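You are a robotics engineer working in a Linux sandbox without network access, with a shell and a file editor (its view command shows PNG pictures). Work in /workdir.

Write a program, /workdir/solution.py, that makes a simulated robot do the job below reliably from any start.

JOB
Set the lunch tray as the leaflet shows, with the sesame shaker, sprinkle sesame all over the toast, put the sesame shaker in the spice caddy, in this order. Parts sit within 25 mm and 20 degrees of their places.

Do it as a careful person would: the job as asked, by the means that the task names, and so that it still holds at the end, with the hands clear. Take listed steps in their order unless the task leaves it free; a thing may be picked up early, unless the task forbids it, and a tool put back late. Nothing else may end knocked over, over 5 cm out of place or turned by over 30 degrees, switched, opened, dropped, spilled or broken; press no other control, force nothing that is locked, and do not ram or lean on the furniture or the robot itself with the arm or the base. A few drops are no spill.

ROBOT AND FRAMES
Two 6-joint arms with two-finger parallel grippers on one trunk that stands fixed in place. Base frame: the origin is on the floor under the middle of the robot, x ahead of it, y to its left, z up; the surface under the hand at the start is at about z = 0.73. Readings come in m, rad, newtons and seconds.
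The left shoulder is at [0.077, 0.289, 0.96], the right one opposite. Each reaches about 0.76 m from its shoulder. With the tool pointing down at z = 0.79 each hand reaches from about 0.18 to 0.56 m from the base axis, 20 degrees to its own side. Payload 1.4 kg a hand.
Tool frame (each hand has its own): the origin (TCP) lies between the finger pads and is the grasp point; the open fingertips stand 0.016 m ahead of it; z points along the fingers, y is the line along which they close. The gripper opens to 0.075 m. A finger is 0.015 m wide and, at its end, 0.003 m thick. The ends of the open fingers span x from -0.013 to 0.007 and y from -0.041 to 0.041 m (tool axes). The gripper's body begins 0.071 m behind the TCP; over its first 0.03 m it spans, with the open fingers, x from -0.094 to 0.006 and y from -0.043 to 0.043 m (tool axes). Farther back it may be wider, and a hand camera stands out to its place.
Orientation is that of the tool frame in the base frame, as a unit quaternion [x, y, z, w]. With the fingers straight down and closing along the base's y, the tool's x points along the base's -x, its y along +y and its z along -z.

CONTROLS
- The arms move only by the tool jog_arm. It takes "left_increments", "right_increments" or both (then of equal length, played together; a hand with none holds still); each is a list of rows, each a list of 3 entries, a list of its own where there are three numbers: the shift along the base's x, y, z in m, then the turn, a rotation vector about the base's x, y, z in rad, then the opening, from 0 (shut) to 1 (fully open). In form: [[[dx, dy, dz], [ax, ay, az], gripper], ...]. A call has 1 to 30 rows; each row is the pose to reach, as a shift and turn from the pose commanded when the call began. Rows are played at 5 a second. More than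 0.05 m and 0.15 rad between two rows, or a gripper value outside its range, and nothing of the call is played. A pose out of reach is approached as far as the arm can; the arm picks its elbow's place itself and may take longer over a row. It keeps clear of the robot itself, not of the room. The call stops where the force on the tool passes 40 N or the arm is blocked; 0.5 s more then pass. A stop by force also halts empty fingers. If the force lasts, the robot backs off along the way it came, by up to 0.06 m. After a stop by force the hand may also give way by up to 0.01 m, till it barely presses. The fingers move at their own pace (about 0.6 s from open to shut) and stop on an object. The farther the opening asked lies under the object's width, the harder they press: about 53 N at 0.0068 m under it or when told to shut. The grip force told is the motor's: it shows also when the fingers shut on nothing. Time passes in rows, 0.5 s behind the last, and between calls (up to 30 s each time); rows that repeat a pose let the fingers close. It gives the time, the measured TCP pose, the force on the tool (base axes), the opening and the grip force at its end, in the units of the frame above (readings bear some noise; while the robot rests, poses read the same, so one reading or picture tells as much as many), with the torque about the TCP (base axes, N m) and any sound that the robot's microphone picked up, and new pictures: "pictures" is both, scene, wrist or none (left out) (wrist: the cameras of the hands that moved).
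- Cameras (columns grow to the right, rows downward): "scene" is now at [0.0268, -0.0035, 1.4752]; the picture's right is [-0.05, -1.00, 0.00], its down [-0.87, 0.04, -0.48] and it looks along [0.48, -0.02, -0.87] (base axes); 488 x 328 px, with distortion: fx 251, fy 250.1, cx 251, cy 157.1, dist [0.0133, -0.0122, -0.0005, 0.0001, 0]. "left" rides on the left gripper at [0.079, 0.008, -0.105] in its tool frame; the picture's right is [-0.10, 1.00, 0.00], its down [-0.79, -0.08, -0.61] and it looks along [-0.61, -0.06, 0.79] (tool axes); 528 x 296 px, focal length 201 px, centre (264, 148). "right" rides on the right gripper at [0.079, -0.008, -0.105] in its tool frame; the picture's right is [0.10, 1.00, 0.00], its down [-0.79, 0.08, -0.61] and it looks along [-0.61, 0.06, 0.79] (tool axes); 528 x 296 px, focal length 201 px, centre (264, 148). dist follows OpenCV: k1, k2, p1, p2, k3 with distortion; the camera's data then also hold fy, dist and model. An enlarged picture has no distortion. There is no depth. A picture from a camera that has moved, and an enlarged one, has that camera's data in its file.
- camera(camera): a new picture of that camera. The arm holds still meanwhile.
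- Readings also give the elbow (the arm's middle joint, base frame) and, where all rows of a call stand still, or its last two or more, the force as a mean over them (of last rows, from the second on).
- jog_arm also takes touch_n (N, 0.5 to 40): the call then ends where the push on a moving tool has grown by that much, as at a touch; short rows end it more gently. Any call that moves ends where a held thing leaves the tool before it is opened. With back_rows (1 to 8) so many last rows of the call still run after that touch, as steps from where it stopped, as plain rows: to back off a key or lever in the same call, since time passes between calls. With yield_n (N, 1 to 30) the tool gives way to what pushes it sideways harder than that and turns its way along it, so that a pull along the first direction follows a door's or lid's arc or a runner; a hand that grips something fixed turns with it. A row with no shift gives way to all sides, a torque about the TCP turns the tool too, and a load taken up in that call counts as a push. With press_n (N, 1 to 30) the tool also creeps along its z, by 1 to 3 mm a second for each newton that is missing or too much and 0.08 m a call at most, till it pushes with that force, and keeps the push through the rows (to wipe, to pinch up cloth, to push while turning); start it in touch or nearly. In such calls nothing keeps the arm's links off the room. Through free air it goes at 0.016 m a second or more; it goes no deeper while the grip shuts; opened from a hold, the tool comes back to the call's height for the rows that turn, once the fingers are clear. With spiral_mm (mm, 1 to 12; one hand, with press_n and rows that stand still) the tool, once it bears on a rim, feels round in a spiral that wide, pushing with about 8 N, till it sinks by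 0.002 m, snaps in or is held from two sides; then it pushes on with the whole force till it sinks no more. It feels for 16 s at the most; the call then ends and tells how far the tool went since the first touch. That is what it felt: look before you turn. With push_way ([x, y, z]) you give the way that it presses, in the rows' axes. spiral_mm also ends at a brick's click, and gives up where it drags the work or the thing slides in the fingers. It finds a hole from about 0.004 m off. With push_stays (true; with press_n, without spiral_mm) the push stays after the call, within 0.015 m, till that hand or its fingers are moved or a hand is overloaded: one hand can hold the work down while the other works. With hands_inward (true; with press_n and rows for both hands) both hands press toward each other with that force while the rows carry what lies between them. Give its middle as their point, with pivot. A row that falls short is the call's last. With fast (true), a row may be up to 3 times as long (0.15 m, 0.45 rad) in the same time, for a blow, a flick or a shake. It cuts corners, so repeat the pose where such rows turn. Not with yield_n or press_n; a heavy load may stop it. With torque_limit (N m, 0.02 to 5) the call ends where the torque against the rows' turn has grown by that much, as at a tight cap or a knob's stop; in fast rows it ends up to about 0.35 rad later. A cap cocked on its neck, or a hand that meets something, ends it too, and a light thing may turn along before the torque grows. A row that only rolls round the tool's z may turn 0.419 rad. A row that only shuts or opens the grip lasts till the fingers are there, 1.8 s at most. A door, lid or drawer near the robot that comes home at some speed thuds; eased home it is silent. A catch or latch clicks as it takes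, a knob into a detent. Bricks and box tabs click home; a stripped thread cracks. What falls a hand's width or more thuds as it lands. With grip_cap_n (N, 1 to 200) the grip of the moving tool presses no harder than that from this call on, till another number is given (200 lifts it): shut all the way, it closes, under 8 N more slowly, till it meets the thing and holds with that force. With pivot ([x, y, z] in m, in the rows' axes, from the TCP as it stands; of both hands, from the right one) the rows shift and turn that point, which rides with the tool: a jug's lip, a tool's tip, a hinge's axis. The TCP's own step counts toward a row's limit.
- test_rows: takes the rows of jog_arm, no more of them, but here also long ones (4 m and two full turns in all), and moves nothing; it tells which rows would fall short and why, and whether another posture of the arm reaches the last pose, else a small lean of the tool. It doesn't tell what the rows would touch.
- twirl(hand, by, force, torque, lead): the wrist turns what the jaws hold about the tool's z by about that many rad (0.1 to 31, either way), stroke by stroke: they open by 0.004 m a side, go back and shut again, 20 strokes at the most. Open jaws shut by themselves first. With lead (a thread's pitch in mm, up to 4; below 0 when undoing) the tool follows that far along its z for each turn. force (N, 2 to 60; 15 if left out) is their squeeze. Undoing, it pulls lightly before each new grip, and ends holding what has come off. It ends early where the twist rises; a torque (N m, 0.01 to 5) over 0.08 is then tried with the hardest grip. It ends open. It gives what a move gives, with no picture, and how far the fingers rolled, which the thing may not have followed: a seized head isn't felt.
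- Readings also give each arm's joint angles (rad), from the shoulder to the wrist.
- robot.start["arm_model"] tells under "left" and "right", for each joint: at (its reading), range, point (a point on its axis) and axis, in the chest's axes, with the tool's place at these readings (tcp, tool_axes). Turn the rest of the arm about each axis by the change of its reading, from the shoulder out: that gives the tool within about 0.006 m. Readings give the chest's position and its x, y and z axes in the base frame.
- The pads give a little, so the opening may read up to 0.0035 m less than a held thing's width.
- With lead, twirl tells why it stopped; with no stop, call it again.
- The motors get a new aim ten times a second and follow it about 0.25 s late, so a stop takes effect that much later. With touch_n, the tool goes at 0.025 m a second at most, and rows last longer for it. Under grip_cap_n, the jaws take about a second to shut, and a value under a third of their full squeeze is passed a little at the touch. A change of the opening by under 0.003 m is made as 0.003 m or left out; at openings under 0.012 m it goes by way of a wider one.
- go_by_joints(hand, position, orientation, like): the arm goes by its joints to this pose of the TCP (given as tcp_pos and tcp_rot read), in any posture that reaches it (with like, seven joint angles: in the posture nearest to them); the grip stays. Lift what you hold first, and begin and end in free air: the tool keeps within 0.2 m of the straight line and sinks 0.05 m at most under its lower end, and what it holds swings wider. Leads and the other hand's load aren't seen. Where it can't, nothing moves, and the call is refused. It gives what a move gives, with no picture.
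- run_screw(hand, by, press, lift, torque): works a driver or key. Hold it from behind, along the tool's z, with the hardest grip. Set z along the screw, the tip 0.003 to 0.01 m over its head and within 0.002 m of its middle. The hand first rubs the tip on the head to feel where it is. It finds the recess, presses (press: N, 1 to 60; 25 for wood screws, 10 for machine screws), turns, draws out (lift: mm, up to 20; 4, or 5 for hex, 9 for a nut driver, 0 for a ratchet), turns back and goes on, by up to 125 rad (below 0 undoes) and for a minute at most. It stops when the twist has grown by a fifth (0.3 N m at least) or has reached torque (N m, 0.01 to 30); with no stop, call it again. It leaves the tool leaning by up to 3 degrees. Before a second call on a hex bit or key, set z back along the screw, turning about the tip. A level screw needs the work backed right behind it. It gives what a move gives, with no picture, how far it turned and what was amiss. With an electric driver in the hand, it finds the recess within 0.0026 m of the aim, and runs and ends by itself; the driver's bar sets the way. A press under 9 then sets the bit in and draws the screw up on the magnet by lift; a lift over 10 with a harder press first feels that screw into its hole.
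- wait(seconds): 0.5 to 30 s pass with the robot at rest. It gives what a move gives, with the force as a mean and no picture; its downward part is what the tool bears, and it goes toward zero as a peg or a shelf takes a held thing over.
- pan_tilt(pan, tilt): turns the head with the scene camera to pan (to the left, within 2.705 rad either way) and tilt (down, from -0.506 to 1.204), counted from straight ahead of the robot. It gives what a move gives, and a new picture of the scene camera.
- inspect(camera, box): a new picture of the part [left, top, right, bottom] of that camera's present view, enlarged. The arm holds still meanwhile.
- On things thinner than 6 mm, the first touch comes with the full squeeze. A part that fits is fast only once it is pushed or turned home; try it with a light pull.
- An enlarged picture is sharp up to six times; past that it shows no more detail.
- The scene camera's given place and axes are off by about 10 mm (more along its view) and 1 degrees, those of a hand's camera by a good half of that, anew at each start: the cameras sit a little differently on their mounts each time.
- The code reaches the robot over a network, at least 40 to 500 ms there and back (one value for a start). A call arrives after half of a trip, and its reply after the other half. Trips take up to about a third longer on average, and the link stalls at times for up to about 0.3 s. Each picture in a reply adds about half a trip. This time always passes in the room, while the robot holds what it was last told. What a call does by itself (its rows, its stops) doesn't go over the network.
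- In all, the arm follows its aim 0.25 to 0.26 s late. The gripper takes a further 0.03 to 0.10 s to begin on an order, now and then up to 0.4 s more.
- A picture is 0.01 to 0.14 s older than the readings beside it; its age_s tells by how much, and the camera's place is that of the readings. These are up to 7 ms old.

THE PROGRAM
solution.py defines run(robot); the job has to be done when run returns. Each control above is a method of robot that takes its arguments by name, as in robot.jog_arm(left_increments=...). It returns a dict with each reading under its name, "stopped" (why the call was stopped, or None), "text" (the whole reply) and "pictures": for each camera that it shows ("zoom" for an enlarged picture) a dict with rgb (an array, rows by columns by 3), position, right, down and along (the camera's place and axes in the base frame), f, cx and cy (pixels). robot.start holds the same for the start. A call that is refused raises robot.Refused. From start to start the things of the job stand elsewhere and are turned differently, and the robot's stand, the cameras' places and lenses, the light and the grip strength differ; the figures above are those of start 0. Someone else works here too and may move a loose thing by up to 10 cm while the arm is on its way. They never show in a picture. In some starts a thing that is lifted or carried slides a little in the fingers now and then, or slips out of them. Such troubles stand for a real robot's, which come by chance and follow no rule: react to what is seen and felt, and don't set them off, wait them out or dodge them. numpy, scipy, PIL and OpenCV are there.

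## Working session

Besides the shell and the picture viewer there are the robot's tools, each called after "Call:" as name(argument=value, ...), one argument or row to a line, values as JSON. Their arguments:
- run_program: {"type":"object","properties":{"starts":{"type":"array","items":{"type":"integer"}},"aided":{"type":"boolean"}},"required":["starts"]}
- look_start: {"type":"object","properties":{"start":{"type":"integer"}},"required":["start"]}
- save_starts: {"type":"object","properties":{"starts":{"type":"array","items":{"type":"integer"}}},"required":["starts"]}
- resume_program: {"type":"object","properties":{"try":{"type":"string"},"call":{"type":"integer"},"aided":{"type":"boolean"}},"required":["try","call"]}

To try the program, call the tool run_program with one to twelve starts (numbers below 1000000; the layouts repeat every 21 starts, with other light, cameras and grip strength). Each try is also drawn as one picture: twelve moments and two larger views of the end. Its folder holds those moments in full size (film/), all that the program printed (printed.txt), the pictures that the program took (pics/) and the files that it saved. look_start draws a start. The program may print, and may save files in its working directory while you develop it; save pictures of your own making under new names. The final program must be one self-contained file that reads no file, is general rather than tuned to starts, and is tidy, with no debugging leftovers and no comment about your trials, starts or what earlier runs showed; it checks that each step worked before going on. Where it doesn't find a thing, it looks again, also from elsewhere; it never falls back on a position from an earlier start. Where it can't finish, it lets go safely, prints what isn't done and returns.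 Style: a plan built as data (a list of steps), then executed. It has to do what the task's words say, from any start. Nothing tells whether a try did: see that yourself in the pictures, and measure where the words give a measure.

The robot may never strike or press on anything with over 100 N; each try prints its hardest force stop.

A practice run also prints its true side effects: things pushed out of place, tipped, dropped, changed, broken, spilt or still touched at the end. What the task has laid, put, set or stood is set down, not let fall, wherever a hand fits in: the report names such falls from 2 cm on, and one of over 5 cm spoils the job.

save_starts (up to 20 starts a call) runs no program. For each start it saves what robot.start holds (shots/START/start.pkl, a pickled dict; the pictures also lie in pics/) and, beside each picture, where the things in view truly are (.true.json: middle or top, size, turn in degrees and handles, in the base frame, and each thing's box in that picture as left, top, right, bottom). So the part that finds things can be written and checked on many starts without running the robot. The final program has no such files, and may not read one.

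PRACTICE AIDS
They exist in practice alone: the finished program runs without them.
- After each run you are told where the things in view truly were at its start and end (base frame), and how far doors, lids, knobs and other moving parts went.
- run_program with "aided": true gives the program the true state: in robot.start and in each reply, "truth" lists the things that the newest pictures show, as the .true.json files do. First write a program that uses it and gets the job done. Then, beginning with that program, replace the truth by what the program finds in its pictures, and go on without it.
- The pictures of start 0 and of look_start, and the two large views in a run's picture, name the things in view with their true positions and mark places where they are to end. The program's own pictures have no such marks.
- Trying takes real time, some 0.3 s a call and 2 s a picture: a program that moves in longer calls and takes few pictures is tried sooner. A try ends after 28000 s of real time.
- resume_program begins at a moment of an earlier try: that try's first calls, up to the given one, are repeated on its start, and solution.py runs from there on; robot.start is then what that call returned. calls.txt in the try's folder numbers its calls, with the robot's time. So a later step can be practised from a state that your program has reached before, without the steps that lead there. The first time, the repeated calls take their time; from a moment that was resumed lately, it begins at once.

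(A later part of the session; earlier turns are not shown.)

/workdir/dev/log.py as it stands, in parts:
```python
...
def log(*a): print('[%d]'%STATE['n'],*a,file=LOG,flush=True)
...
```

```bash
cd /workdir; cat src/h_job.py
```

```text
# ---------------------------------------------------------------- handling things

def grasp(world, name, choice):
    """Comes down on a thing, looking on the way, and grips it."""
    arm, opening = choice.arm, HOLDS[name].opening

    def tool():
        return world.poses[name] @ choice.cock @ choice.grip

    def over():
        return standoff(name, world.poses[name], tool())

    stops = route(arm, arm.joints(over())[0], world.poses, opening)
    arm.opening = opening
    arm.follow(joint_line(*stops[:-1]))
    world.look(arm, name)
    arm.reach(over(), 0.03, 0.003)
    world.look(arm, name)
    arm.reach(over(), within=0.002)
    world.taken.add(name)
    arm.reach(tool())
    close_on(arm, name)


def take(world, name, choice):
    """Grips a thing, lifts it clear and brings it upright."""
    grasp(world, name, choice)
    arm, start, others = choice.arm, world.poses[name] @ choice.cock, without(world.poses, name)
    arm.held, arm.grip = name, inverse(start) @ arm.tool
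    rise = rise_needed(apply(start, thing_points(name))[None], others)[0]
    hover(world, arm, lambda: shifted(start, max(rise, 0.012) * UP))
    if tilt_of(start) > ASKEW:
        level = righted(arm, name, arm.grip, world.poses[name], others)
        if level:
            arm.follow(level[1], 0.02)
            hover(world, arm, lambda: level[0])


def close_on(arm, name):
    """Grips a thing. The fingers land up to a millimetre off their aim, so a frail one is felt for, ever narrower."""
    hold = HOLDS[name]
    for opening in hold.width + np.linspace(0.0006, -0.0004, 40) if hold.frail else [0.0]:
        if hold.frail:
            arm.fingers(opening + 0.0035)
        arm.fingers(opening, hold.force)
        if arm.feels(name, 0.6) and not (hold.frail and arm.width > hold.width - 0.00025):
            return
        if arm.width < hold.width - 0.0009 and arm.squeeze < 0.2:
            break
    arm.fingers(hold.opening)
    raise Trouble(f"the fingers didn't close on the {name}")


def hover(world, arm, goal, anchor=None):
    """Brings the held thing to a pose nearby, and corrects that till the camera sees it there and level."""
    points = thing_points(arm.held)
    for _ in range(4):
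        arm.reach(goal() @ arm.grip, 0.008, 0.002)
        world.look(arm, anchor)
        if abs(apply(world.poses[arm.held], points) - apply(goal(), points)).max() < 0.004:
            return


def carry(world, arm, goal):
    """Brings the held thing over a goal; returns the turn about its axis that suits there, or None if none does."""
    name, start = arm.held, upright(arm.tool @ inverse(arm.grip))
    others, spins = without(world.poses, name), spins_of(name)
    costs = grip_costs(arm, name, goal, release_pose(name, goal, spins @ arm.grip), release_width(name), others, 0.0)
    costs += [0.15 * abs(wrap(yaw_of(goal @ spin) - yaw_of(start))) for spin in spins]
    for k in np.argsort(costs)[:np.isfinite(costs).sum()]:
        if travel(world, arm, goal @ spins[k]):
            return spins[k]
    return None


def travel(world, arm, goal):
    """Carries the held thing upright to just over a pose, if there is a way."""
    start = shifted(upright(arm.tool @ inverse(arm.grip)), -0.012 * UP)
    way = carry_route(arm, arm.held, arm.grip, start, goal, without(world.poses, arm.held))
    if way:
        arm.follow(joint_line(arm.q, way[1][0]), 0.01)
        arm.follow(way[1], HOLDS[arm.held].speed)
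        world.put(arm.held, arm.tool @ inverse(arm.grip))
    return bool(way)


def set_down(world, arm, goal, anchor=None):
    """Lowers the held thing from over its goal, looking on the way, and lets it go."""
    name = arm.held
    world.look(arm, anchor)
    height = world.poses[name][2, 3] - goal()[2, 3]
    for stop in (height, 0.02) if height > 0.04 else (height,):
        hover(world, arm, lambda: shifted(goal(), max(stop, 0.012) * UP), anchor)
    tool = release_pose(name, goal(), arm.grip)
    arm.reach(shifted(tool, 0.004 * UP), 0.008)
    arm.follow(joint_line(arm.q, arm.joints(shifted(tool, -0.0015 * UP))[0]), 0.004)
    let_go(world, arm, name, goal())


def let_go(world, arm, name, pose):
    arm.held = None
    arm.fingers(max(arm.width + 0.011, 0.013))
    world.put(name, pose)
    arm.follow(joint_line(arm.q, arm.joints(standoff(name, pose, arm.tool))[0]), 0.012)


def hold_aside(world, arm):
    """Brings the held thing over a free spot on the arm's own side, and returns its pose on that spot."""
    spots = free_spots(arm.held, world.poses, world.top)
    spots = spots[np.argsort(np.linalg.norm(spots[:, :2] - [0.3, 0.45 * SIDE[arm.hand]], axis=1))]
    for spot, turned in product(spread_out(spots, 40), (0.0, -0.6, 0.6)):
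        pose = frame(spot, about(2, yaw_of(arm.tool @ inverse(arm.grip)) + turned))
        spin = carry(world, arm, pose)
        if spin is not None:
            return pose @ spin
    raise Trouble(f"no free spot for the {arm.held}")


def set_aside(world, arm):
    pose = hold_aside(world, arm)
    set_down(world, arm, lambda: pose)


def fetch(world, name, goal, further=None):
    """The arm that holds a thing with a grip that suits its goal."""
    for _ in range(6):
        for arm in world.arms:
            if arm.held == name:
                return arm
        world.require(name)
        choice = choose_grip(world.arms, name, world.poses[name], goal(), world.poses, further)
        if choice is None:
            make_way(world, name, goal(), further)
        else:
            take(world, name, choice)
    raise Trouble(f"no grip for the {name}")


def make_way(world, name, goal, further):
    """Moves a thing to where a grip suits its goal, or else moves what leaves no room for the hand."""
    relay = choose_relay(world.arms, name, goal, world.poses, world.top, further) if name != "straw" else None
    if relay is not None:
        arm = fetch(world, name, lambda: relay)
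        spin = carry(world, arm, relay)
        if spin is None:
            raise Trouble(f"no way to carry the {name}")
        set_down(world, arm, lambda: relay @ spin)
    else:
        other = in_the_way(world.arms, name, goal, world.poses)
        if other is None:
            raise Trouble(f"no grip for the {name}")
        set_aside(world, fetch(world, other, lambda: None))
    world.survey()


def stand_up(world, name):
    """Takes a thing that lies, with the hand slanted over its top end, and turns it upright; returns the arm."""
    lying = FALLS[name].lying

    def slant(arm, grip):
        grip = inverse(lying) @ grip
        if name == "straw":
            return sight_cost(arm, grip)
        return 0.0 if apply(grip, BODY_CORNERS)[:, 2].min() > 0.006 and (grip @ arm.mount)[2, 3] > 0.036 else np.inf

    arm = fetch(world, fallen(name), lambda: None, slant)
    grip = max(inverse(lying) @ spins_of(fallen(name)) @ arm.grip, key=tilt_of)
    level = righted(arm, name, grip, arm.tool @ inverse(grip), without(world.poses, fallen(name)))
    if level is None:
        raise Trouble(f"no way to turn the {name} upright")
    world.forget(fallen(name))
    arm.held, arm.grip = name, grip
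    arm.follow(level[1], 0.02)
    hover(world, arm, lambda: level[0])
    world.missing.discard(name)
    return arm


def bring(world, step, further=None):
    """Holds a step's thing over its place; returns the arm and that place's pose as a function."""
    def goal():
        return world.poses[step.anchor] @ frame(step.place)

    for _ in range(2):
        arm = fetch(world, step.thing, goal, further)
        spin = carry(world, arm, goal())
        if spin is not None:
            return arm, lambda: goal() @ spin
        if step.thing != "straw":
            set_aside(world, arm)
            world.survey()
    raise Trouble(f"no way to carry the {step.thing}")


def set_thing(world, step):
    arm, goal = bring(world, step)
    set_down(world, arm, goal, step.anchor)


def stands(world, step):
    """Whether the latest pictures show a thing at its place."""
    if {step.thing, step.anchor} - (set(world.poses) - world.missing - set(world.held())):
        return False
    off = inverse(world.poses[step.anchor] @ frame(step.place)) @ world.poses[step.thing]
    period = SHAPES[step.thing].period
    return np.linalg.norm(off[:2, 3]) < 0.017 and (not period or abs(wrap(yaw_of(off), period)) < np.radians(13))


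# ---------------------------------------------------------------- room at the tray's near edge

NEAREST_PLACE = 0.225


def lack_of_room(world, step):
    """How much farther from the robot a place on the tray has to lie for a hand to fit in there."""
    return NEAREST_PLACE - apply(inverse(world.poses["robot"]) @ world.poses["tray"], step.place)[0]


def has_room(world, step):
    return "tray" in world.poses and lack_of_room(world, step) < 0.02


def slide_tray(world, step):
    """Pinches the tray's rim and drags it a little away from the robot."""
    tray, shift = world.poses["tray"], np.array([min(lack_of_room(world, step), 0.04), 0.0, 0.0])
    grips, costs = grips_for("tray")
    choices = [Choice(cost, arm, spin @ grip, frame()) for arm, spin in product(world.arms, spins_of("tray"))
               for grip, cost in zip(grips, costs + grip_costs(
                   arm, "tray", tray, tray @ spin @ grips, HOLDS["tray"].opening, without(world.poses, "tray")))]
    choice = min(choices, key=itemgetter(0))
    if not np.isfinite(choice.cost):
        raise Trouble("no grip for the tray")
    grasp(world, "tray", choice)
    try:
        choice.arm.reach(shifted(choice.arm.tool, shift), 0.005, 0.006)
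    finally:
        let_go(world, choice.arm, "tray", shifted(world.poses["tray"], shift))


# ---------------------------------------------------------------- the straw

PECK_DEPTH, PECK_GAIN, PECK_RISE, TEST_DEPTH = 0.004, 0.0006, 0.012, 0.012


def straw_end(world, arm):
    """Where an enlarged picture shows the straw to end on the milk's top, from the hole: toward the camera, across.

    Also returns those two directions, and the line of sight scaled to sink by 1.
    """
    view = world.hand_view(arm, arm.box_round(apply(world.poses["milk"], [0, 0, MILK_TOP]), 130))
    spreads = {"milk": looseness(0.003, 0.003, 0.003, 0.02)}
    poses, seen, _ = fit(view, {"milk": world.poses["milk"]}, spreads, reaches=(24, 16, 10, 6, 4, 3))
    hole = apply(poses["milk"], [0, 0, MILK_TOP])
    sight = hole - view.pose[:3, 3]
    toward = unit(-sight * [1, 1, 0])
    axes = np.array([toward, np.cross(UP, toward)])
    straw = cv2.morphologyEx(np.uint8(view.layer("rosy") > 0.5), cv2.MORPH_OPEN, np.ones((5, 5)))
    points = (view.on_level(np.argwhere(straw)[:, ::-1], hole[2]) - hole) @ axes.T
    points = points[np.linalg.norm(points, axis=1) < 0.024]
    if seen["milk"][0] < 0.3 or not len(points):
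        raise Trouble("the straw and its hole aren't both seen")
    farthest = points[:, 0].max()
    return np.array([farthest, points[points[:, 0] > farthest - 0.004, 1].mean()]), axes, sight / -sight[2]


def enter_hole(world, arm):
    """Pecks at the milk's top, aiming anew from where the tip came down, till the straw is in the hole.

    A tip that only seems to be in slides up in the fingers when it is pushed, and then leaves the hole with the
    hand's first step back. Returns how far the straw has slid in such tests.
    """
    tip = (arm.tool @ inverse(arm.grip))[:3, 3]
    end, axes, sight = straw_end(world, arm)
    shift = ([STRAW_RADIUS, 0] - end) @ axes + sight * (tip[2] - world.poses["milk"][2, 3] - MILK_TOP) - PECK_DEPTH * UP
    slid = 0.0
    while slid < 0.045:
        arm.creep(tip, (shift[2] + PECK_RISE) * UP, shift + PECK_RISE * UP, shift)
        end, axes, _ = straw_end(world, arm)
        shift, slid = 0.7 * ([STRAW_RADIUS, 0] - end) @ axes - PECK_GAIN * UP, slid + PECK_GAIN
        if np.all(abs(end - [0.0031, 0]) < [0.001, 0.0013]):
            back = 0.008 * UP + 0.005 * np.sign(end[1]) * axes[1]
            arm.creep(tip, -TEST_DEPTH * UP)
            arm.creep(tip, back[2] * UP, back)
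            if np.all(abs(straw_end(world, arm)[0] - [0.0025, 0]) < 0.0022):
                return slid
            shift, slid = shift - back, slid + TEST_DEPTH
    raise Trouble("the straw doesn't find the hole")


def stick_in(world, step):
    """Brings the straw over its hole and into it, and slides it to the bottom."""
    arm, goal = bring(world, step, sight_cost)
    if world.look(arm, step.anchor)["straw"][0] < 0.3 and arm.squeeze < 0.4:
        arm.held = None
        raise Slip("straw")
    hover(world, arm, lambda: shifted(goal(), (MILK_TOP - SEAT + 0.012) * UP), step.anchor)
    slid = enter_hole(world, arm)
    tool = goal() @ arm.grip
    room = apply(tool, finger_points(arm.width))[:, 2].min() - (world.poses["milk"][2, 3] + MILK_TOP + 0.008)
    arm.follow(joint_line(arm.q, arm.joints(shifted(tool, -min(slid, room) * UP))[0]), 0.006)
    let_go(world, arm, "straw", goal())


# ---------------------------------------------------------------- the sesame

ENOUGH_SEEDS, MOST_DOSES = 16, 14
TIP_PER_SEED = np.radians(1 / 35)  # seeds come out only down to a level, so the shaker is tipped ever farther


def sits_firmly(world, arm, grip, anchor=None):
    """Whether a new look shows the shaker in the fingers as it sat before."""
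    share, _ = world.look(arm, anchor)["shaker"]
    moved = np.linalg.norm(gap(grip, arm.grip) * [1, 1, 1, 0.04, 0.04, 0.0])
    return share > 0.2 and moved < 0.005 and arm.feels("shaker", give=0.004)


def dose(world, arm, way, spots, tips):
    """Tips the shaker over the toast, shakes it once over each spot at that spot's tip, and sets it upright again."""
    grip = arm.grip
    shakers = tipped(world.poses["toast"], TOAST_SPOTS[[spots[0], *spots]], [DRY_TIP, *tips], *way)
    shakers = cleared(arm, grip, shakers, world.poses)
    level = righted(arm, "shaker", grip, shakers[0], without(world.poses, "shaker"), upright(world.poses["shaker"]))
    if not (level and travel(world, arm, shifted(level[0], -0.012 * UP))):
        raise Trouble("no way to carry the shaker to the toast")
    if not sits_firmly(world, arm, grip, "plate"):
        return
    world.doses += 1
    arm.follow(joint_line(arm.q, *level[1][::-1]), 0.03)
    try:
        for shaker in shakers[1:]:
            back, forth = arm.joints(np.array([shaker @ SHAKE, shaker]) @ arm.grip)[0]
            arm.follow(joint_line(arm.q, forth), 0.015)
            arm.play([back, forth], fast=True)
    finally:
        if arm.held:
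            arm.follow(joint_line(arm.q, *level[1]), 0.03)
    world.look(arm)


def sprinkle(world, step):
    """Doses the toast's barest spots till none is bare, or till the shaker has slid and needs a new grip."""
    def stowed():
        return world.poses["shaker"] if "caddy" in world.missing else world.poses["caddy"] @ frame(CADDY_FLOOR * UP)

    if world.doses >= MOST_DOSES:
        raise Trouble("the shaker gives too little sesame")
    arm = fetch(world, "shaker", stowed, lambda arm, grip: choose_pour(arm, grip, world.poses)[0])
    grip, flows = arm.grip, False
    hold_aside(world, arm)
    counts = world.seed_counts()
    tip, rate = LEAST_TIP + max(counts.sum(), 0) * TIP_PER_SEED, 1.2
    while counts.min() < ENOUGH_SEEDS and world.doses < MOST_DOSES and sits_firmly(world, arm, grip):
        spots = np.sort(np.argsort(np.maximum(counts, 2), kind="stable")[:min(np.sum(counts < ENOUGH_SEEDS), 5)])
        tips = tip + np.radians(rate) * np.arange(len(spots))
        way, most = farthest_pour(arm, world.poses, tips[-1])
        if most < tip - np.radians(2):
            break
        dose(world, arm, way, spots, np.minimum(tips, most))
        hold_aside(world, arm)
        before, counts = counts, world.seed_counts()
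        gain = np.sum(counts - before)
        if flows and gain < 4 * len(spots) - 6:
            break
        flows, tip = flows or gain > 50, tips[-1] + np.radians(rate)
        rate = np.interp(gain / len(spots), [25, 60], [1.2, 0.6])
    world.sprinkled = counts.min() >= ENOUGH_SEEDS * 0.6
    if not world.sprinkled:
        set_aside(world, arm)


def is_sprinkled(world, step):
    return world.sprinkled


# ---------------------------------------------------------------- the job

class Step(NamedTuple):
    """What is done with a thing, how the result is checked, and its place in the frame of an anchor."""
    act: Callable
    is_done: Callable
    thing: str
    anchor: str
    place: tuple = (0.0, 0.0, 0.0)


# The tray's x points to the leaflet's right, its y to the leaflet's top.
PLAN = [
    Step(set_thing, stands, "plate", "tray", (-0.072, -0.031, TRAY_FLOOR)),
    Step(set_thing, stands, "bowl", "tray", (0.106, -0.025, TRAY_FLOOR)),
    Step(set_thing, stands, "salad", "tray", (0.025, 0.082, TRAY_FLOOR)),
    Step(set_thing, stands, "milk", "tray", (0.135, 0.089, TRAY_FLOOR)),
    Step(stick_in, stands, "straw", "milk", (0.0, 0.0, SEAT)),
    Step(set_thing, stands, "mandarin", "tray", (-0.134, 0.097, TRAY_FLOOR)),
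    Step(set_thing, stands, "jelly", "tray", (-0.062, 0.099, TRAY_FLOOR)),
    Step(slide_tray, has_room, "tray", "robot", (0.086, -0.107, TRAY_FLOOR)),
    Step(set_thing, stands, "spoon", "tray", (0.086, -0.107, TRAY_FLOOR)),
    Step(sprinkle, is_sprinkled, "shaker", "toast"),
    Step(set_thing, stands, "shaker", "caddy", (0.0, 0.0, CADDY_FLOOR)),
]
TRIES = 8


def work(world, step):
    """Does a step, after putting down what it doesn't need and setting its thing up if that has toppled."""
    for arm in world.arms:
        if arm.held not in (None, step.thing):
            set_aside(world, arm)
            world.survey()
    if fallen(step.thing) in world.poses:
        arm = stand_up(world, step.thing)
        if step.thing != "straw":
            set_aside(world, arm)
            world.survey()
    world.require(step.anchor)
    if not world.held():
        world.require(step.thing)
    if not step.is_done(world, step):
        step.act(world, step)


def attempt(action, world, *arguments):
    """Runs an action and tells whether it went through."""
    try:
        action(world, *arguments)
    except Exception as trouble:
        print(f"{type(trouble).__name__}: {trouble}")
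        if isinstance(trouble, Slip):
            world.forget(*trouble.args)
        return False
    return True


def run(robot):
    """Does the first step whose result isn't seen, and looks again, till all are done or out of tries."""
    world, tries = World(robot), dict.fromkeys(PLAN, TRIES)
    while True:
        attempt(World.survey, world)
        left = [step for step in PLAN if not step.is_done(world, step)]
        step = next((step for step in left if tries[step]), None)
        if step is None:
            break
        tries[step] -= 1
        if not attempt(work, world, step):
            for arm in world.arms:
                if arm.held:
                    attempt(hold_aside, world, arm)
            if not world.held():
                world.missing.add(step.thing)
    for arm in world.arms:
        if not arm.held or attempt(set_aside, world, arm):
            attempt(World.park, world, arm)
    for step in left:
        print(f"Not done: {step.act.__name__} {step.thing}, {step.anchor}")
```

```bash
cd /workdir; cat dev/log.py; cat tools/sum.sh tools/lg.sh tools/sub.py; cat /tmp/hd.py /tmp/h3.py
```

```text
# ---- dev logging (not part of the final program)
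import pickle,sys,traceback,time
NAMES={'tray':'lunch tray','plate':'toast plate','bowl':'goulash bowl','salad':'sprout salad dish','milk':'small milk pack','mandarin':'mandarin','jelly':'grape jelly cup','spoon':'school spoon','straw':'drinking straw','shaker':'sesame shaker','caddy':'caddy','toast':'honey toast','fallen shaker':'sesame shaker','fallen straw':'drinking straw','fallen milk':'small milk pack','fallen jelly':'grape jelly cup'}
np.set_printoptions(precision=1,suppress=True,linewidth=200)
LOG=open('log.txt','w'); STATE={'n':0,'truth':{},'pic':0,'clock':0}
def log(*a): print('[%d]'%STATE['n'],*a,file=LOG,flush=True)
def _tr(r):
    for t in r.get('truth',None) or []:
        old=STATE['truth'].get(t['name']); STATE['truth'][t['name']]=t
        if old and t['name']!='honey toast' and NAMES.get(STATE.get('last'))!=t['name']:
            a,b=(np.array(x.get('centre',x.get('top'))) for x in (old,t))
            if np.linalg.norm(a-b)>0.005: log('  MOVED',t['name'],a*1000,'->',b*1000,'tilt',t.get('tilt'),'yaw',old.get('yaw'),t.get('yaw'))
T0=time.time(); WATCH=3000
class Watchdog(BaseException): pass
class Spy:
    def __init__(s,robot):
        s.r=robot; s.start=robot.start; s.Refused=robot.Refused; _tr(robot.start)
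        if not all(h in s.start.get('pictures',{}) for h in SIDE):
            rs={h:robot.camera(camera=h) for h in SIDE}; s.start={**s.start,**rs['left'],'pictures':{h:rs[h]['pictures'][h] for h in SIDE}}
    def __getattr__(s,k):
        f=getattr(s.r,k)
        def g(**kw):
            if time.time()-T0>WATCH: log('WATCHDOG'); raise Watchdog()
            r=f(**kw); STATE['n']+=1; STATE['reply']=r; _tr(r)
            for h in SIDE:
                if h+'_force' in r: STATE[h]=np.array(r[h+'_force'])
            extra=[l for l in r.get('text','').split('\n') if not l.startswith(('left_','right_','clock','chest','head','left joints','right joints'))]
            if k not in('inspect','camera','pan_tilt','test_rows') and (extra or r.get('stopped')): log('  !',k,r.get('stopped'),' | '.join(extra)[:300])
            return r
        return g
def truth_of(n):
    t=STATE['truth'].get(NAMES.get(n))
    return '' if not t else 'TRUE %s z0 %s tilt %s yaw %s'%(t.get('centre',t.get('top')),t.get('foot_top_z',[0])[0],t.get('tilt'),t.get('yaw'))
def overlay(view,poses,tag):
    im=np.clip(view.rgb,0,255).astype(np.uint8); im[view.blocked>0]=im[view.blocked>0]//4*3
    for name,col,pts,nrm in visible_edges(view,poses,list(poses)):
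        for u in view.project(pts): cv2.circle(im,tuple(np.round(u*16).astype(int)),12,(0,255,255),-1,cv2.LINE_AA,4)
    cv2.putText(im,'%d %s'%(STATE['n'],tag),(4,28),0,0.45,(255,0,255),1,cv2.LINE_AA)
    cv2.imwrite('v%03d.jpg'%STATE['n'],im[...,::-1],[1,88])
def wrap_after(owner,name,after,before=None):
    f=getattr(owner,name) if not isinstance(owner,dict) else owner[name]
    def g(*a,**k):
        if before: before(*a,**k)
        out=f(*a,**k)
        if after: after(out,*a,**k)
        return out
    if isinstance(owner,dict): owner[name]=g
    else: setattr(owner,name,g)
G=globals()
def _ti(self,*a): Exception.__init__(self,*a); log('TROUBLE',str(self))
Trouble.__init__=_ti
def _hv(out,w,arm,box=None): STATE['view']=out; STATE['before']=arm.tool; STATE['fits']=[]
wrap_after(World,'hand_view',_hv)
def _fit(out,*a,**k): STATE.setdefault('fits',[]).append(out)
wrap_after(G,'fit',_fit)
_look0=World.look
def _look(w,arm,target=None):
    try: return _look0(w,arm,target)
    finally:
        d=gap(STATE['before'],arm.tool)*1000; n=arm.held or target; s=''; seen={}
        for f in STATE['fits']: seen.update(f[1])
        if n in w.poses: s='%s pos %s tilt %.1f %s'%(n,w.poses[n][:3,3]*1000,np.degrees(tilt_of(w.poses[n])),truth_of(n))
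        log('look',arm.hand[0],target,'d',d.round().astype(int),' '.join('%s %.2f/%d'%(k[:3],*v) for k,v in seen.items() if v[1]),'|',s)
        overlay(STATE['view'],w.shaped(),str(n))
World.look=_look
def _se(out,w,arm):
    m=STATE['fits'][-1][0]['milk']; st=arm.tool@inverse(arm.grip); v=STATE['view']
    cv2.imwrite('e%03d.png'%STATE['n'],cv2.getRectSubPix(np.clip(v.rgb,0,255).astype(np.uint8),(140,140),tuple(v.project(apply(m,[0,0,MILK_TOP]))))[...,::-1])
    t=STATE['truth'].get(NAMES['straw'])
    log('end',out[0]*1000,'read z %.1f seen z %.1f'%((st-w.poses['milk'])[2,3]*1000-72,(st-m)[2,3]*1000-72),'F',STATE[arm.hand],t and 'true z %.0f tilt %s'%(t['foot_top_z'][0]*1000-806,t['tilt']))
wrap_after(G,'straw_end',_se)
wrap_after(G,'enter_hole',lambda out,*a: log('ENTER',out))
wrap_after(G,'sticks_out',lambda out,*a: log('sticks_out',out))
def _scan(out,w,view,names,camera=None):
    pickle.dump(dict(jpg=cv2.imencode('.jpg',np.clip(view.rgb,0,255).astype(np.uint8),[1,97])[1],blocked=np.packbits(view.blocked>0),pose=view.pose,f=view.f,centre=view.centre,poses=dict(w.poses),truth=dict(STATE['truth']),missing=set(w.missing)),open('s%03d.pkl'%STATE['n'],'wb'))
    log('scan missing',w.missing or '',' '.join('%s%.2f'%(k[:3],v) for k,v in STATE.pop('sc',{}).items())); overlay(view,{k:v for k,v in w.poses.items() if k in SHAPES},'scan')
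wrap_after(World,'scan',_scan)
def _det(out,view,name,*a,**k): STATE.setdefault('sc',{})[name]=out[0]
wrap_after(G,'detect',_det)
def _reach(out,arm,tool,*a,**k):
    e=gap(arm.tool,tool)*1000
    if np.linalg.norm(e[:3])>2.5 or abs(STATE[arm.hand]).max()>7: log('  reach err',e,'F',STATE[arm.hand])
wrap_after(Arm,'reach',_reach)
def _fing(out,arm,opening,force=200):
  if not 0.005<opening<0.011 or arm.squeeze>0.3: log('  fingers %.3f'%opening,'width %.4f'%arm.width,'grip',STATE['reply'][arm.hand+'_grip_force'],'F',STATE[arm.hand])
wrap_after(Arm,'fingers',_fing)
def _mount(out,view,tool,width): log('mount',None if out is None else gap(inverse(tool)@view.given,out)*1000)
wrap_after(G,'fit_mount',_mount)
def _take(w,name,c): STATE['last']=None; log('TAKE',name,c.arm.hand,'tilt %.0f'%(180-np.degrees(tilt_of(c.grip))),'at',c.grip[:3,3]*1000,'cock',rotvec(c.cock[:3,:3]).round(2).tolist(),'cost %.1f'%c.cost,'cpu %.0f'%time.process_time())
wrap_after(G,'grasp',None,_take)
def _hov(w,arm,*a,**k): STATE['last']=arm.held
wrap_after(G,'hover',None,_hov)
wrap_after(G,'choose_relay',lambda out,*a,**k: log('RELAY',None if out is None else out[:3,3]*1000))
wrap_after(G,'carry_route',lambda out,*a,**k: STATE.__setitem__('way',out))
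wrap_after(G,'travel',lambda out,w,arm,g: out and log('  travel heights',(STATE['way'][2]-TABLE)*1000,'cost %.2f'%STATE['way'][0]))
def _specks(out,plan):
    im=np.clip(plan,0,255).astype(np.uint8); raw=im.copy()
    for u in out: im[u[1],u[0]]=(0,255,255)
    cv2.imwrite('t%03d.png'%STATE['n'],np.hstack([raw,im])[...,::-1]); STATE['specks']=out
wrap_after(G,'specks',_specks)
def _bare(out,w):
    t=w.poses['toast']; s=STATE['specks']*0.0006+t[:2,3]-0.1; s=s[np.linalg.norm(s-w.poses['plate'][:2,3],axis=1)<0.083]
    on=(abs((s-t[:2,3])@t[:2,:2])<[0.058,0.052]).all(1); old=STATE.get('seeds'); STATE['seeds']=s; txt=''
    log('seeds',out,'n',len(s),'on',on.sum(),txt)
wrap_after(World,'seed_counts',_bare)
def _cl(out,*a): STATE['cl']=out
wrap_after(G,'cleared',_cl)
def _dose(out,w,arm,way,spots,tips):
    log('  dose spots',spots,'tips',np.degrees(tips),'way',np.degrees(way),'mouth',((apply(STATE['cl'][1:],[MOUTH])[:,0,2]-w.poses['toast'][2,3]-0.02)*1000).round())
wrap_after(G,'dose',_dose)
def _bp(out,views,name,point,poses,top):
    pose=out[1]; log('best_pose',len(views),'%.2f'%out[0],apply(pose,FALLS[name].length/2*UP)*1000,'tilt %.0f head %.0f'%(np.degrees(tilt_of(pose)),np.degrees(np.arctan2(pose[1,2],pose[0,2]))),truth_of(name))
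    if len(views)>1:
        ims=[]
        for v in views:
            u=v.project(point); k=v.f/np.linalg.norm(point-v.pose[:3,3])*0.17; im=np.clip(v.rgb,0,255).astype(np.uint8)
            im=cv2.resize(cv2.getRectSubPix(im,(int(k),int(k)),tuple(u)),(260,260))
            for _,_,pts in FALLS[name].looks: cv2.polylines(im,[cv2.convexHull(np.int32((v.project(apply(pose,pts))-u)*260/int(k)+130))],True,(0,255,255),1)
            ims.append(im)
        cv2.imwrite('f%03d.jpg'%STATE['n'],np.hstack(ims)[...,::-1])
        pickle.dump(dict(views=[dict(jpg=cv2.imencode('.jpg',np.clip(v.rgb,0,255).astype(np.uint8),[1,97])[1],blocked=np.packbits(v.blocked>0),pose=v.pose,f=v.f,centre=v.centre) for v in views],name=name,point=point,poses=dict(poses),top=top,truth=dict(STATE['truth'])),open('f%03d.pkl'%STATE['n'],'wb'))
wrap_after(G,'best_pose',_bp)
def _slid(out,view,name,pose,tool):
    g=gap(pose,out)
    if np.linalg.norm(g)>0.004: log('  SLID',name,'dz %.0f swing %.0f'%(((out@inverse(pose)@tool)-tool)[2,3]*1000,np.degrees(g[3:]@tool[:3,1])))
wrap_after(G,'slid',_slid)
wrap_after(G,'sits_firmly',lambda out,*a: out or log('  NOT FIRM'))
wrap_after(G,'in_the_way',lambda out,*a: log('IN THE WAY',out))
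_att0=attempt
def attempt(action,world,*a):
    def act(*b):
        try: action(*b)
        except Trouble: raise
        except Exception: log('TROUBLE CRASH',traceback.format_exc()[-700:]); raise
    return _att0(act,world,*a)
_run0=run
def run(robot):
    try: _run0(Spy(robot))
    except Watchdog: print('watchdog')
    except Exception: print(traceback.format_exc()[-600:])
    log('END cpu %.0f'%time.process_time())
    T=STATE['truth']
    if 'lunch tray' in T:
        t=T['lunch tray']; y=np.radians(t['yaw']); y=np.radians(-125)+wrap(y+np.radians(125),np.pi); tr=frame(t['centre'],about(2,y))
        log('FINAL',' '.join('%s%s'%(s.thing[:3],((apply(inverse(tr),T[NAMES[s.thing]]['centre'])-s.place)[:2]*1000).round().astype(int)) for s in PLAN if s.anchor=='tray' and NAMES[s.thing] in T))
#!/bin/bash
# summary of runs: tools/sum.sh 040
for d in /workdir/runs/$1_start*; do echo "== ${d##*/}"; grep -E "TROUBLE|RELAY|MOVED|SLID|FIRM|FINAL|END|scan missing \{|  ! |ENTER" $d/log.txt | cut -c1-170 | awk '{k=$2 $3 $4 $5 $6 $7; if (c[k]++<2) print}' | head -${2:-14}; grep seeds $d/log.txt | tail -1 | cut -c1-90; echo "doses $(grep -c dose $d/log.txt) $(grep dose $d/log.txt | tail -1 | cut -c1-80)"; done
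#!/bin/bash
# short log: tools/lg.sh 047_start0 'pattern'
grep -E "${2:-TROUBLE|RELAY|MOVED|TAKE|best_pose|CYCLE|DROP|WAY|seeds|dose|END}" /workdir/runs/$1/log.txt | sed -E 's/(tra|lea|toa|pla|bow|mil|jel|man|sal|spo|cad|str) ?[0-9.]+(\/[0-9]+)? //g; s/ +/ /g; s/cock \[0.0, 0.0, 0.0\] //' | cut -c1-${3:-170}
def sub(f,a,b):
    f=f if f[0]=='/' else '/workdir/'+('' if '/' in f else 'src/')+f; s=open(f).read(); assert s.count(a)>=1,(f,a); open(f,'w').write(s.replace(a,b))
def between(f,a,b,new):
    f=f if f[0]=='/' else '/workdir/'+('' if '/' in f else 'src/')+f; s=open(f).read(); i=s.index(a); j=s.index(b,i+1) if b else len(s); open(f,'w').write(s[:i]+new+s[j:])
exec(open('/workdir/tools/dv.py').read())
def load_hold(s):
    D=pickle.load(open(f'/workdir/runs/051_start{s}/hold.pkl','rb'))
    for rec in D:
        vs=[]
        for d in rec['views']:
            P=d['pose']; rgb=d['rgb']
            v=View(dict(rgb=rgb,position=P[:3,3],right=P[:3,0],down=P[:3,1],along=P[:3,2],f=d['f'],cx=d['centre'][0]+0.5,cy=d['centre'][1]+0.5))
            v.blocked=np.unpackbits(d['blocked'])[:rgb.shape[0]*rgb.shape[1]].reshape(rgb.shape[:2]).astype(np.float32)
            v.grip=d['grip']; v.tool=d['tool']; v.width=d['width']; vs.append(v)
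        rec['vs']=vs
    return D
exec(open('/tmp/hd.py').read())
def feel(v,name,grip):
    pose=slid(v,name,v.tool@inverse(grip),v.tool); lever=v.tool[:3,3]-pose[:3,3]
    spread=looseness(0.003,0.002,HOLDS[name].sag,0.05*bool(SHAPES[name].period),lever)
    poses,seen,_=fit(v,{name:pose},{name:spread},reaches=(12,8,5,3,2,2))
    return pose,poses[name],seen[name][0]
def desc(p,ref,v):
    c=inverse(ref)@v.tool[:,3]; d=(p@c-v.tool[:,3])[:3]; g=gap(ref,p)
    return '(%3.0f %3.0f %3.0f)'%(d[2]*1000,d@np.cross(v.tool[:3,1],UP)*1000,np.degrees(g[3:]@v.tool[:3,1]))
ims=[];labs=[]
for s in (109,144,13,15):
    for rec in load_hold(s):
        name=rec['name']; print(s,name)
        for k,v in enumerate(rec['vs']):
            true=v.tool@inverse(v.grip)
            # the reference grip, with the picture's up taken as if the thing were held upright under it
            ref=v.tool@inverse(rec['grip']); R=upright(ref)@inverse(ref); v.pose=R@v.pose; v.tool=R@v.tool; ref=R@ref; true=R@true
            t0=time.time(); a,b,sh=feel(v,name,rec['grip'])
            print('   true',desc(true,ref,v),'coarse',desc(a,ref,v),'fit',desc(b,ref,v),'%.2f'%sh,'%.2fs'%(time.time()-t0))
            im=v.rgb.astype(np.uint8).copy()
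            cv2.polylines(im,[cv2.convexHull(np.int32(v.project(apply(b,SHAPES[name].points))))],True,(0,255,255),1)
            ims.append(im[0:240,170:360]); labs.append(f'{s}.{k}')
mosaic(ims,10,'/tmp/a.png',labels=labs,scale=0.9)
```

```bash
cd /workdir; for n in sha mil; do echo == $n; for r in 050 052; do cat runs/${r}_start*/log.txt | grep " look " | grep -E "\| ($n)[a-z]+ pos" | python3 -c "
import sys,re,numpy as np
v=[]
for l in sys.stdin:
    m=re.search(r'$n (\d\.\d+)/(\d+) \|',l)
    if m: v.append(float(m.group(1)))
print(len(v),np.histogram(v,np.arange(0,1.11,0.1))[0])"; done; done; tools/lg.sh 052_start18 'SLID|FIRM|TAKE sha|dose|shaker pos' 200 | tail -50
```

```text
== sha
172 [ 5  5  5 15 11 29 26 14 23 26 13]
105 [ 0  2  0  0  3  9 14 12  8 31 26]
== mil
58 [ 0  0  5  9  5  8  0  1  6 16  8]
45 [ 0  1  2  3  5 18  0  0  6  8  2]
[157] SLID milk dz -33 swing -0
[159] SLID milk dz -33 swing 0
[162] SLID milk dz -33 swing -0
[237] SLID straw dz 0 swing 24
[475] TAKE shaker left tilt 56 at [-1.6 1.6 52.3] cost 4.3 cpu 43
[478] look l shaker d [ 0 -1 0 -7 0 -1] sha 1.00/16 | shaker pos [470.4 340.9 730. ] tilt 0.0 TRUE [0.476, 0.335, 0.773] z0 0.73 tilt 0 yaw -176.0
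[480] look l shaker d [ 0 0 0 -3 0 0] sha 0.69/16 | shaker pos [471.1 340.1 730. ] tilt 0.0 TRUE [0.476, 0.335, 0.773] z0 0.73 tilt 0 yaw -176.0
[487] SLID shaker dz -34 swing 0
[487] look l None d [ 0 0 0 -2 1 0] sha 0.68/19 | shaker pos [470.3 339.9 709. ] tilt 0.2 TRUE [0.475, 0.334, 0.784] z0 0.741 tilt 0 yaw -176.0
[490] look l None d [0 0 0 1 1 0] sha 0.68/19 | shaker pos [471.6 340.6 742.9] tilt 0.2 TRUE [0.476, 0.333, 0.818] z0 0.775 tilt 0 yaw -176.0
[494] look l None d [ 0 -1 0 -4 2 -2] sha 0.68/19 | shaker pos [298.9 438.8 742.9] tilt 0.2 TRUE [0.304, 0.429, 0.818] z0 0.775 tilt 0 yaw -161.0
[497] look l plate d [ 2 0 2 0 -9 0] sha 0.68/19 | shaker pos [426.4 226.1 792. ] tilt 0.6 TRUE [0.431, 0.219, 0.867] z0 0.824 tilt 1 yaw -170.0
[513] look l None d [ 1 0 2 -2 -6 1] sha 0.65/20 | shaker pos [424.8 225.5 770.3] tilt 0.4 TRUE [0.431, 0.218, 0.847] z0 0.802 tilt 4 yaw -167.0
[513] dose spots [0 1 2 3 4] tips [121. 122.2 123.4 124.6 125.8] way [80. 40.] mouth [84. 84. 79. 90. 99.]
[517] SLID shaker dz -19 swing -0
[517] look l None d [ 0 -1 0 -4 0 -2] sha 0.45/20 | shaker pos [298.6 437.2 723. ] tilt 0.8 TRUE [0.303, 0.427, 0.814] z0 0.768 tilt 6 yaw -152.0
[517] NOT FIRM
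[520] look l None d [ 0 0 0 -1 -2 -1] sha 0.55/20 | shaker pos [302. 444.1 742.5] tilt 0.1 TRUE [0.303, 0.428, 0.833] z0 0.787 tilt 6 yaw -152.0
[522] look l None d [0 0 0 1 0 0] sha 0.60/20 | shaker pos [300.5 442.1 743.1] tilt 0.1 TRUE [0.301, 0.426, 0.833] z0 0.787 tilt 6 yaw -152.0
[536] TAKE shaker left tilt 52 at [-0.5 0.8 54. ] cost 4.2 cpu 48
[538] look l shaker d [ 0 -1 1 -4 -1 -1] sha 1.00/16 | shaker pos [297. 425.2 730. ] tilt 0.0 TRUE [0.3, 0.418, 0.773] z0 0.73 tilt 0 yaw -158.0
[540] look l shaker d [ 0 0 0 1 -3 1] sha 1.00/17 | shaker pos [297.1 424.8 730. ] tilt 0.0 TRUE [0.3, 0.418, 0.773] z0 0.73 tilt 0 yaw -158.0
[547] SLID shaker dz 2 swing 3
[547] look l None d [ 0 0 0 0 -3 0] sha 1.00/25 | shaker pos [299.6 422.5 743.8] tilt 3.5 TRUE [0.301, 0.419, 0.784] z0 0.741 tilt 0 yaw -158.0
[551] look l None d [ 0 0 0 0 -3 0] sha 1.00/26 | shaker pos [299.2 438.8 745.8] tilt 0.2 TRUE [0.302, 0.433, 0.786] z0 0.741 tilt 4 yaw -158.0
[554] look l plate d [ 0 0 0 0 0 -1] sha 0.96/26 | shaker pos [366.8 319.5 743.6] tilt 0.7 TRUE [0.372, 0.315, 0.784] z0 0.74 tilt 4 yaw 174.0
[569] SLID shaker dz 1 swing 7
[569] look l None d [ 0 -1 0 -3 -2 -2] sha 0.96/24 | shaker pos [369.2 311.9 744.3] tilt 6.1 TRUE [0.374, 0.314, 0.784] z0 0.741 tilt 0 yaw 170.0
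[569] dose spots [1 3 4 5 8] tips [122.2 123.4 124.6 125.8 127. ] way [190. 50.] mouth [76. 76. 81. 83. 85.]
[573] look l None d [ 0 0 0 0 -1 0] sha 0.96/23 | shaker pos [299.5 440.4 741. ] tilt 0.2 TRUE [0.302, 0.436, 0.782] z0 0.736 tilt 6 yaw -175.0
[576] look l plate d [ 0 0 -1 1 0 0] sha 0.83/24 | shaker pos [310.2 346.3 742.2] tilt 0.1 TRUE [0.315, 0.344, 0.784] z0 0.738 tilt 6 yaw 158.0
[587] SLID shaker dz -3 swing 21
[587] look l None d [-1 -1 0 -1 -2 -5] sha 0.96/23 | shaker pos [307.9 326.5 739.5] tilt 20.1 TRUE [0.317, 0.344, 0.776] z0 0.731 tilt 4 yaw 157.0
[587] dose spots [2 4 6] tips [126.2 126.2 126.2] way [200. 50.] mouth [99. 99. 99.]
[593] look l None d [ 0 0 0 1 -3 0] sha 0.88/25 | shaker pos [300.7 439. 745.8] tilt 0.5 TRUE [0.306, 0.443, 0.787] z0 0.739 tilt 16 yaw 159.0
[595] look l None d [0 0 0 0 1 0] sha 1.00/24 | shaker pos [299.6 440.1 745.5] tilt 0.1 TRUE [0.304, 0.443, 0.787] z0 0.738 tilt 16 yaw 159.0
[606] TAKE shaker left tilt 52 at [-0.7 0.7 54. ] cost 4.2 cpu 52
[608] look l shaker d [ 0 0 0 -1 -1 1] sha 0.81/16 | shaker pos [309. 464.6 730. ] tilt 0.0 TRUE [0.312, 0.458, 0.773] z0 0.73 tilt 0 yaw 153.0
[610] look l shaker d [ 0 0 0 0 -2 2] sha 1.00/17 | shaker pos [310. 464.5 730. ] tilt 0.0 TRUE [0.312, 0.458, 0.773] z0 0.73 tilt 0 yaw 153.0
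[615] look l None d [ 0 0 0 0 -2 0] sha 1.00/25 | shaker pos [309.9 465.7 743.5] tilt 0.3 TRUE [0.313, 0.458, 0.784] z0 0.74 tilt 1 yaw 153.0
[619] look l None d [ 0 0 0 2 -2 0] sha 1.00/25 | shaker pos [299. 440.2 741.2] tilt 0.3 TRUE [0.302, 0.433, 0.781] z0 0.738 tilt 0 yaw 153.0
[622] look l plate d [ 0 0 0 0 -1 0] sha 0.92/26 | shaker pos [313.9 323.3 740.4] tilt 0.5 TRUE [0.318, 0.317, 0.782] z0 0.739 tilt 0 yaw 128.0
[636] SLID shaker dz 1 swing 7
[636] look l None d [ 0 -1 0 0 -5 -4] sha 0.96/24 | shaker pos [315. 318.2 740.8] tilt 6.0 TRUE [0.318, 0.318, 0.78] z0 0.736 tilt 2 yaw 135.0
[636] dose spots [2 4 5 6] tips [127.1 128.3 129.5 130.7] way [190. 30.] mouth [76. 80. 83. 85.]
[640] look l None d [ 0 0 0 0 -1 0] sha 1.00/24 | shaker pos [298.2 440.6 741.2] tilt 0.4 TRUE [0.302, 0.435, 0.781] z0 0.736 tilt 4 yaw 135.0
[649] SLID shaker dz 2 swing 3
[649] look l caddy d [ 1 0 1 -1 -2 2] sha 0.96/23 | shaker pos [475.2 453.9 787.3] tilt 3.3 TRUE [0.476, 0.453, 0.824] z0 0.78 tilt 2 yaw 147.0
[653] look l caddy d [ 0 0 0 -1 0 -1] sha 0.96/23 | shaker pos [470. 460.3 785.5] tilt 0.9 TRUE [0.471, 0.457, 0.822] z0 0.777 tilt 5 yaw 148.0
[655] look l caddy d [ 0 0 0 1 -1 0] sha 0.96/24 | shaker pos [468.2 461.1 753.8] tilt 0.2 TRUE [0.469, 0.458, 0.792] z0 0.746 tilt 5 yaw 148.0
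```

```bash
cd /workdir; python3 - <<'E'
import cv2,numpy as np,glob,re
ims=[]
for r in ('050','052'):
  for d in sorted(glob.glob(f'runs/{r}_start*')):
    L=[l for l in open(d+'/log.txt') if ' look ' in l and re.search(r'sha \d\.\d+/\d+ \| shaker',l) and ' shaker d' not in l]
    for l in L[:1]+L[len(L)//2:len(L)//2+1]:
        n=int(l[1:l.index(']')]); im=cv2.imread(f'{d}/v{n:03d}.jpg')
        if im is None: continue
        im=cv2.resize(im[20:200,190:340],None,fx=1.3,fy=1.3,interpolation=cv2.INTER_CUBIC)
        cv2.putText(im,d[5:].replace('_start','.')+' %d '%n+re.search(r'sha (\d\.\d+)/\d+ \| shaker',l).group(1),(2,12),0,0.45,(255,0,255),1)
        ims.append(im)
print(len(ims))
while len(ims)%8: ims.append(ims[0]*0)
cv2.imwrite('/tmp/a.png',np.vstack([np.hstack(ims[i:i+8]) for i in range(0,len(ims),8)]))
E
```

```text
26
```

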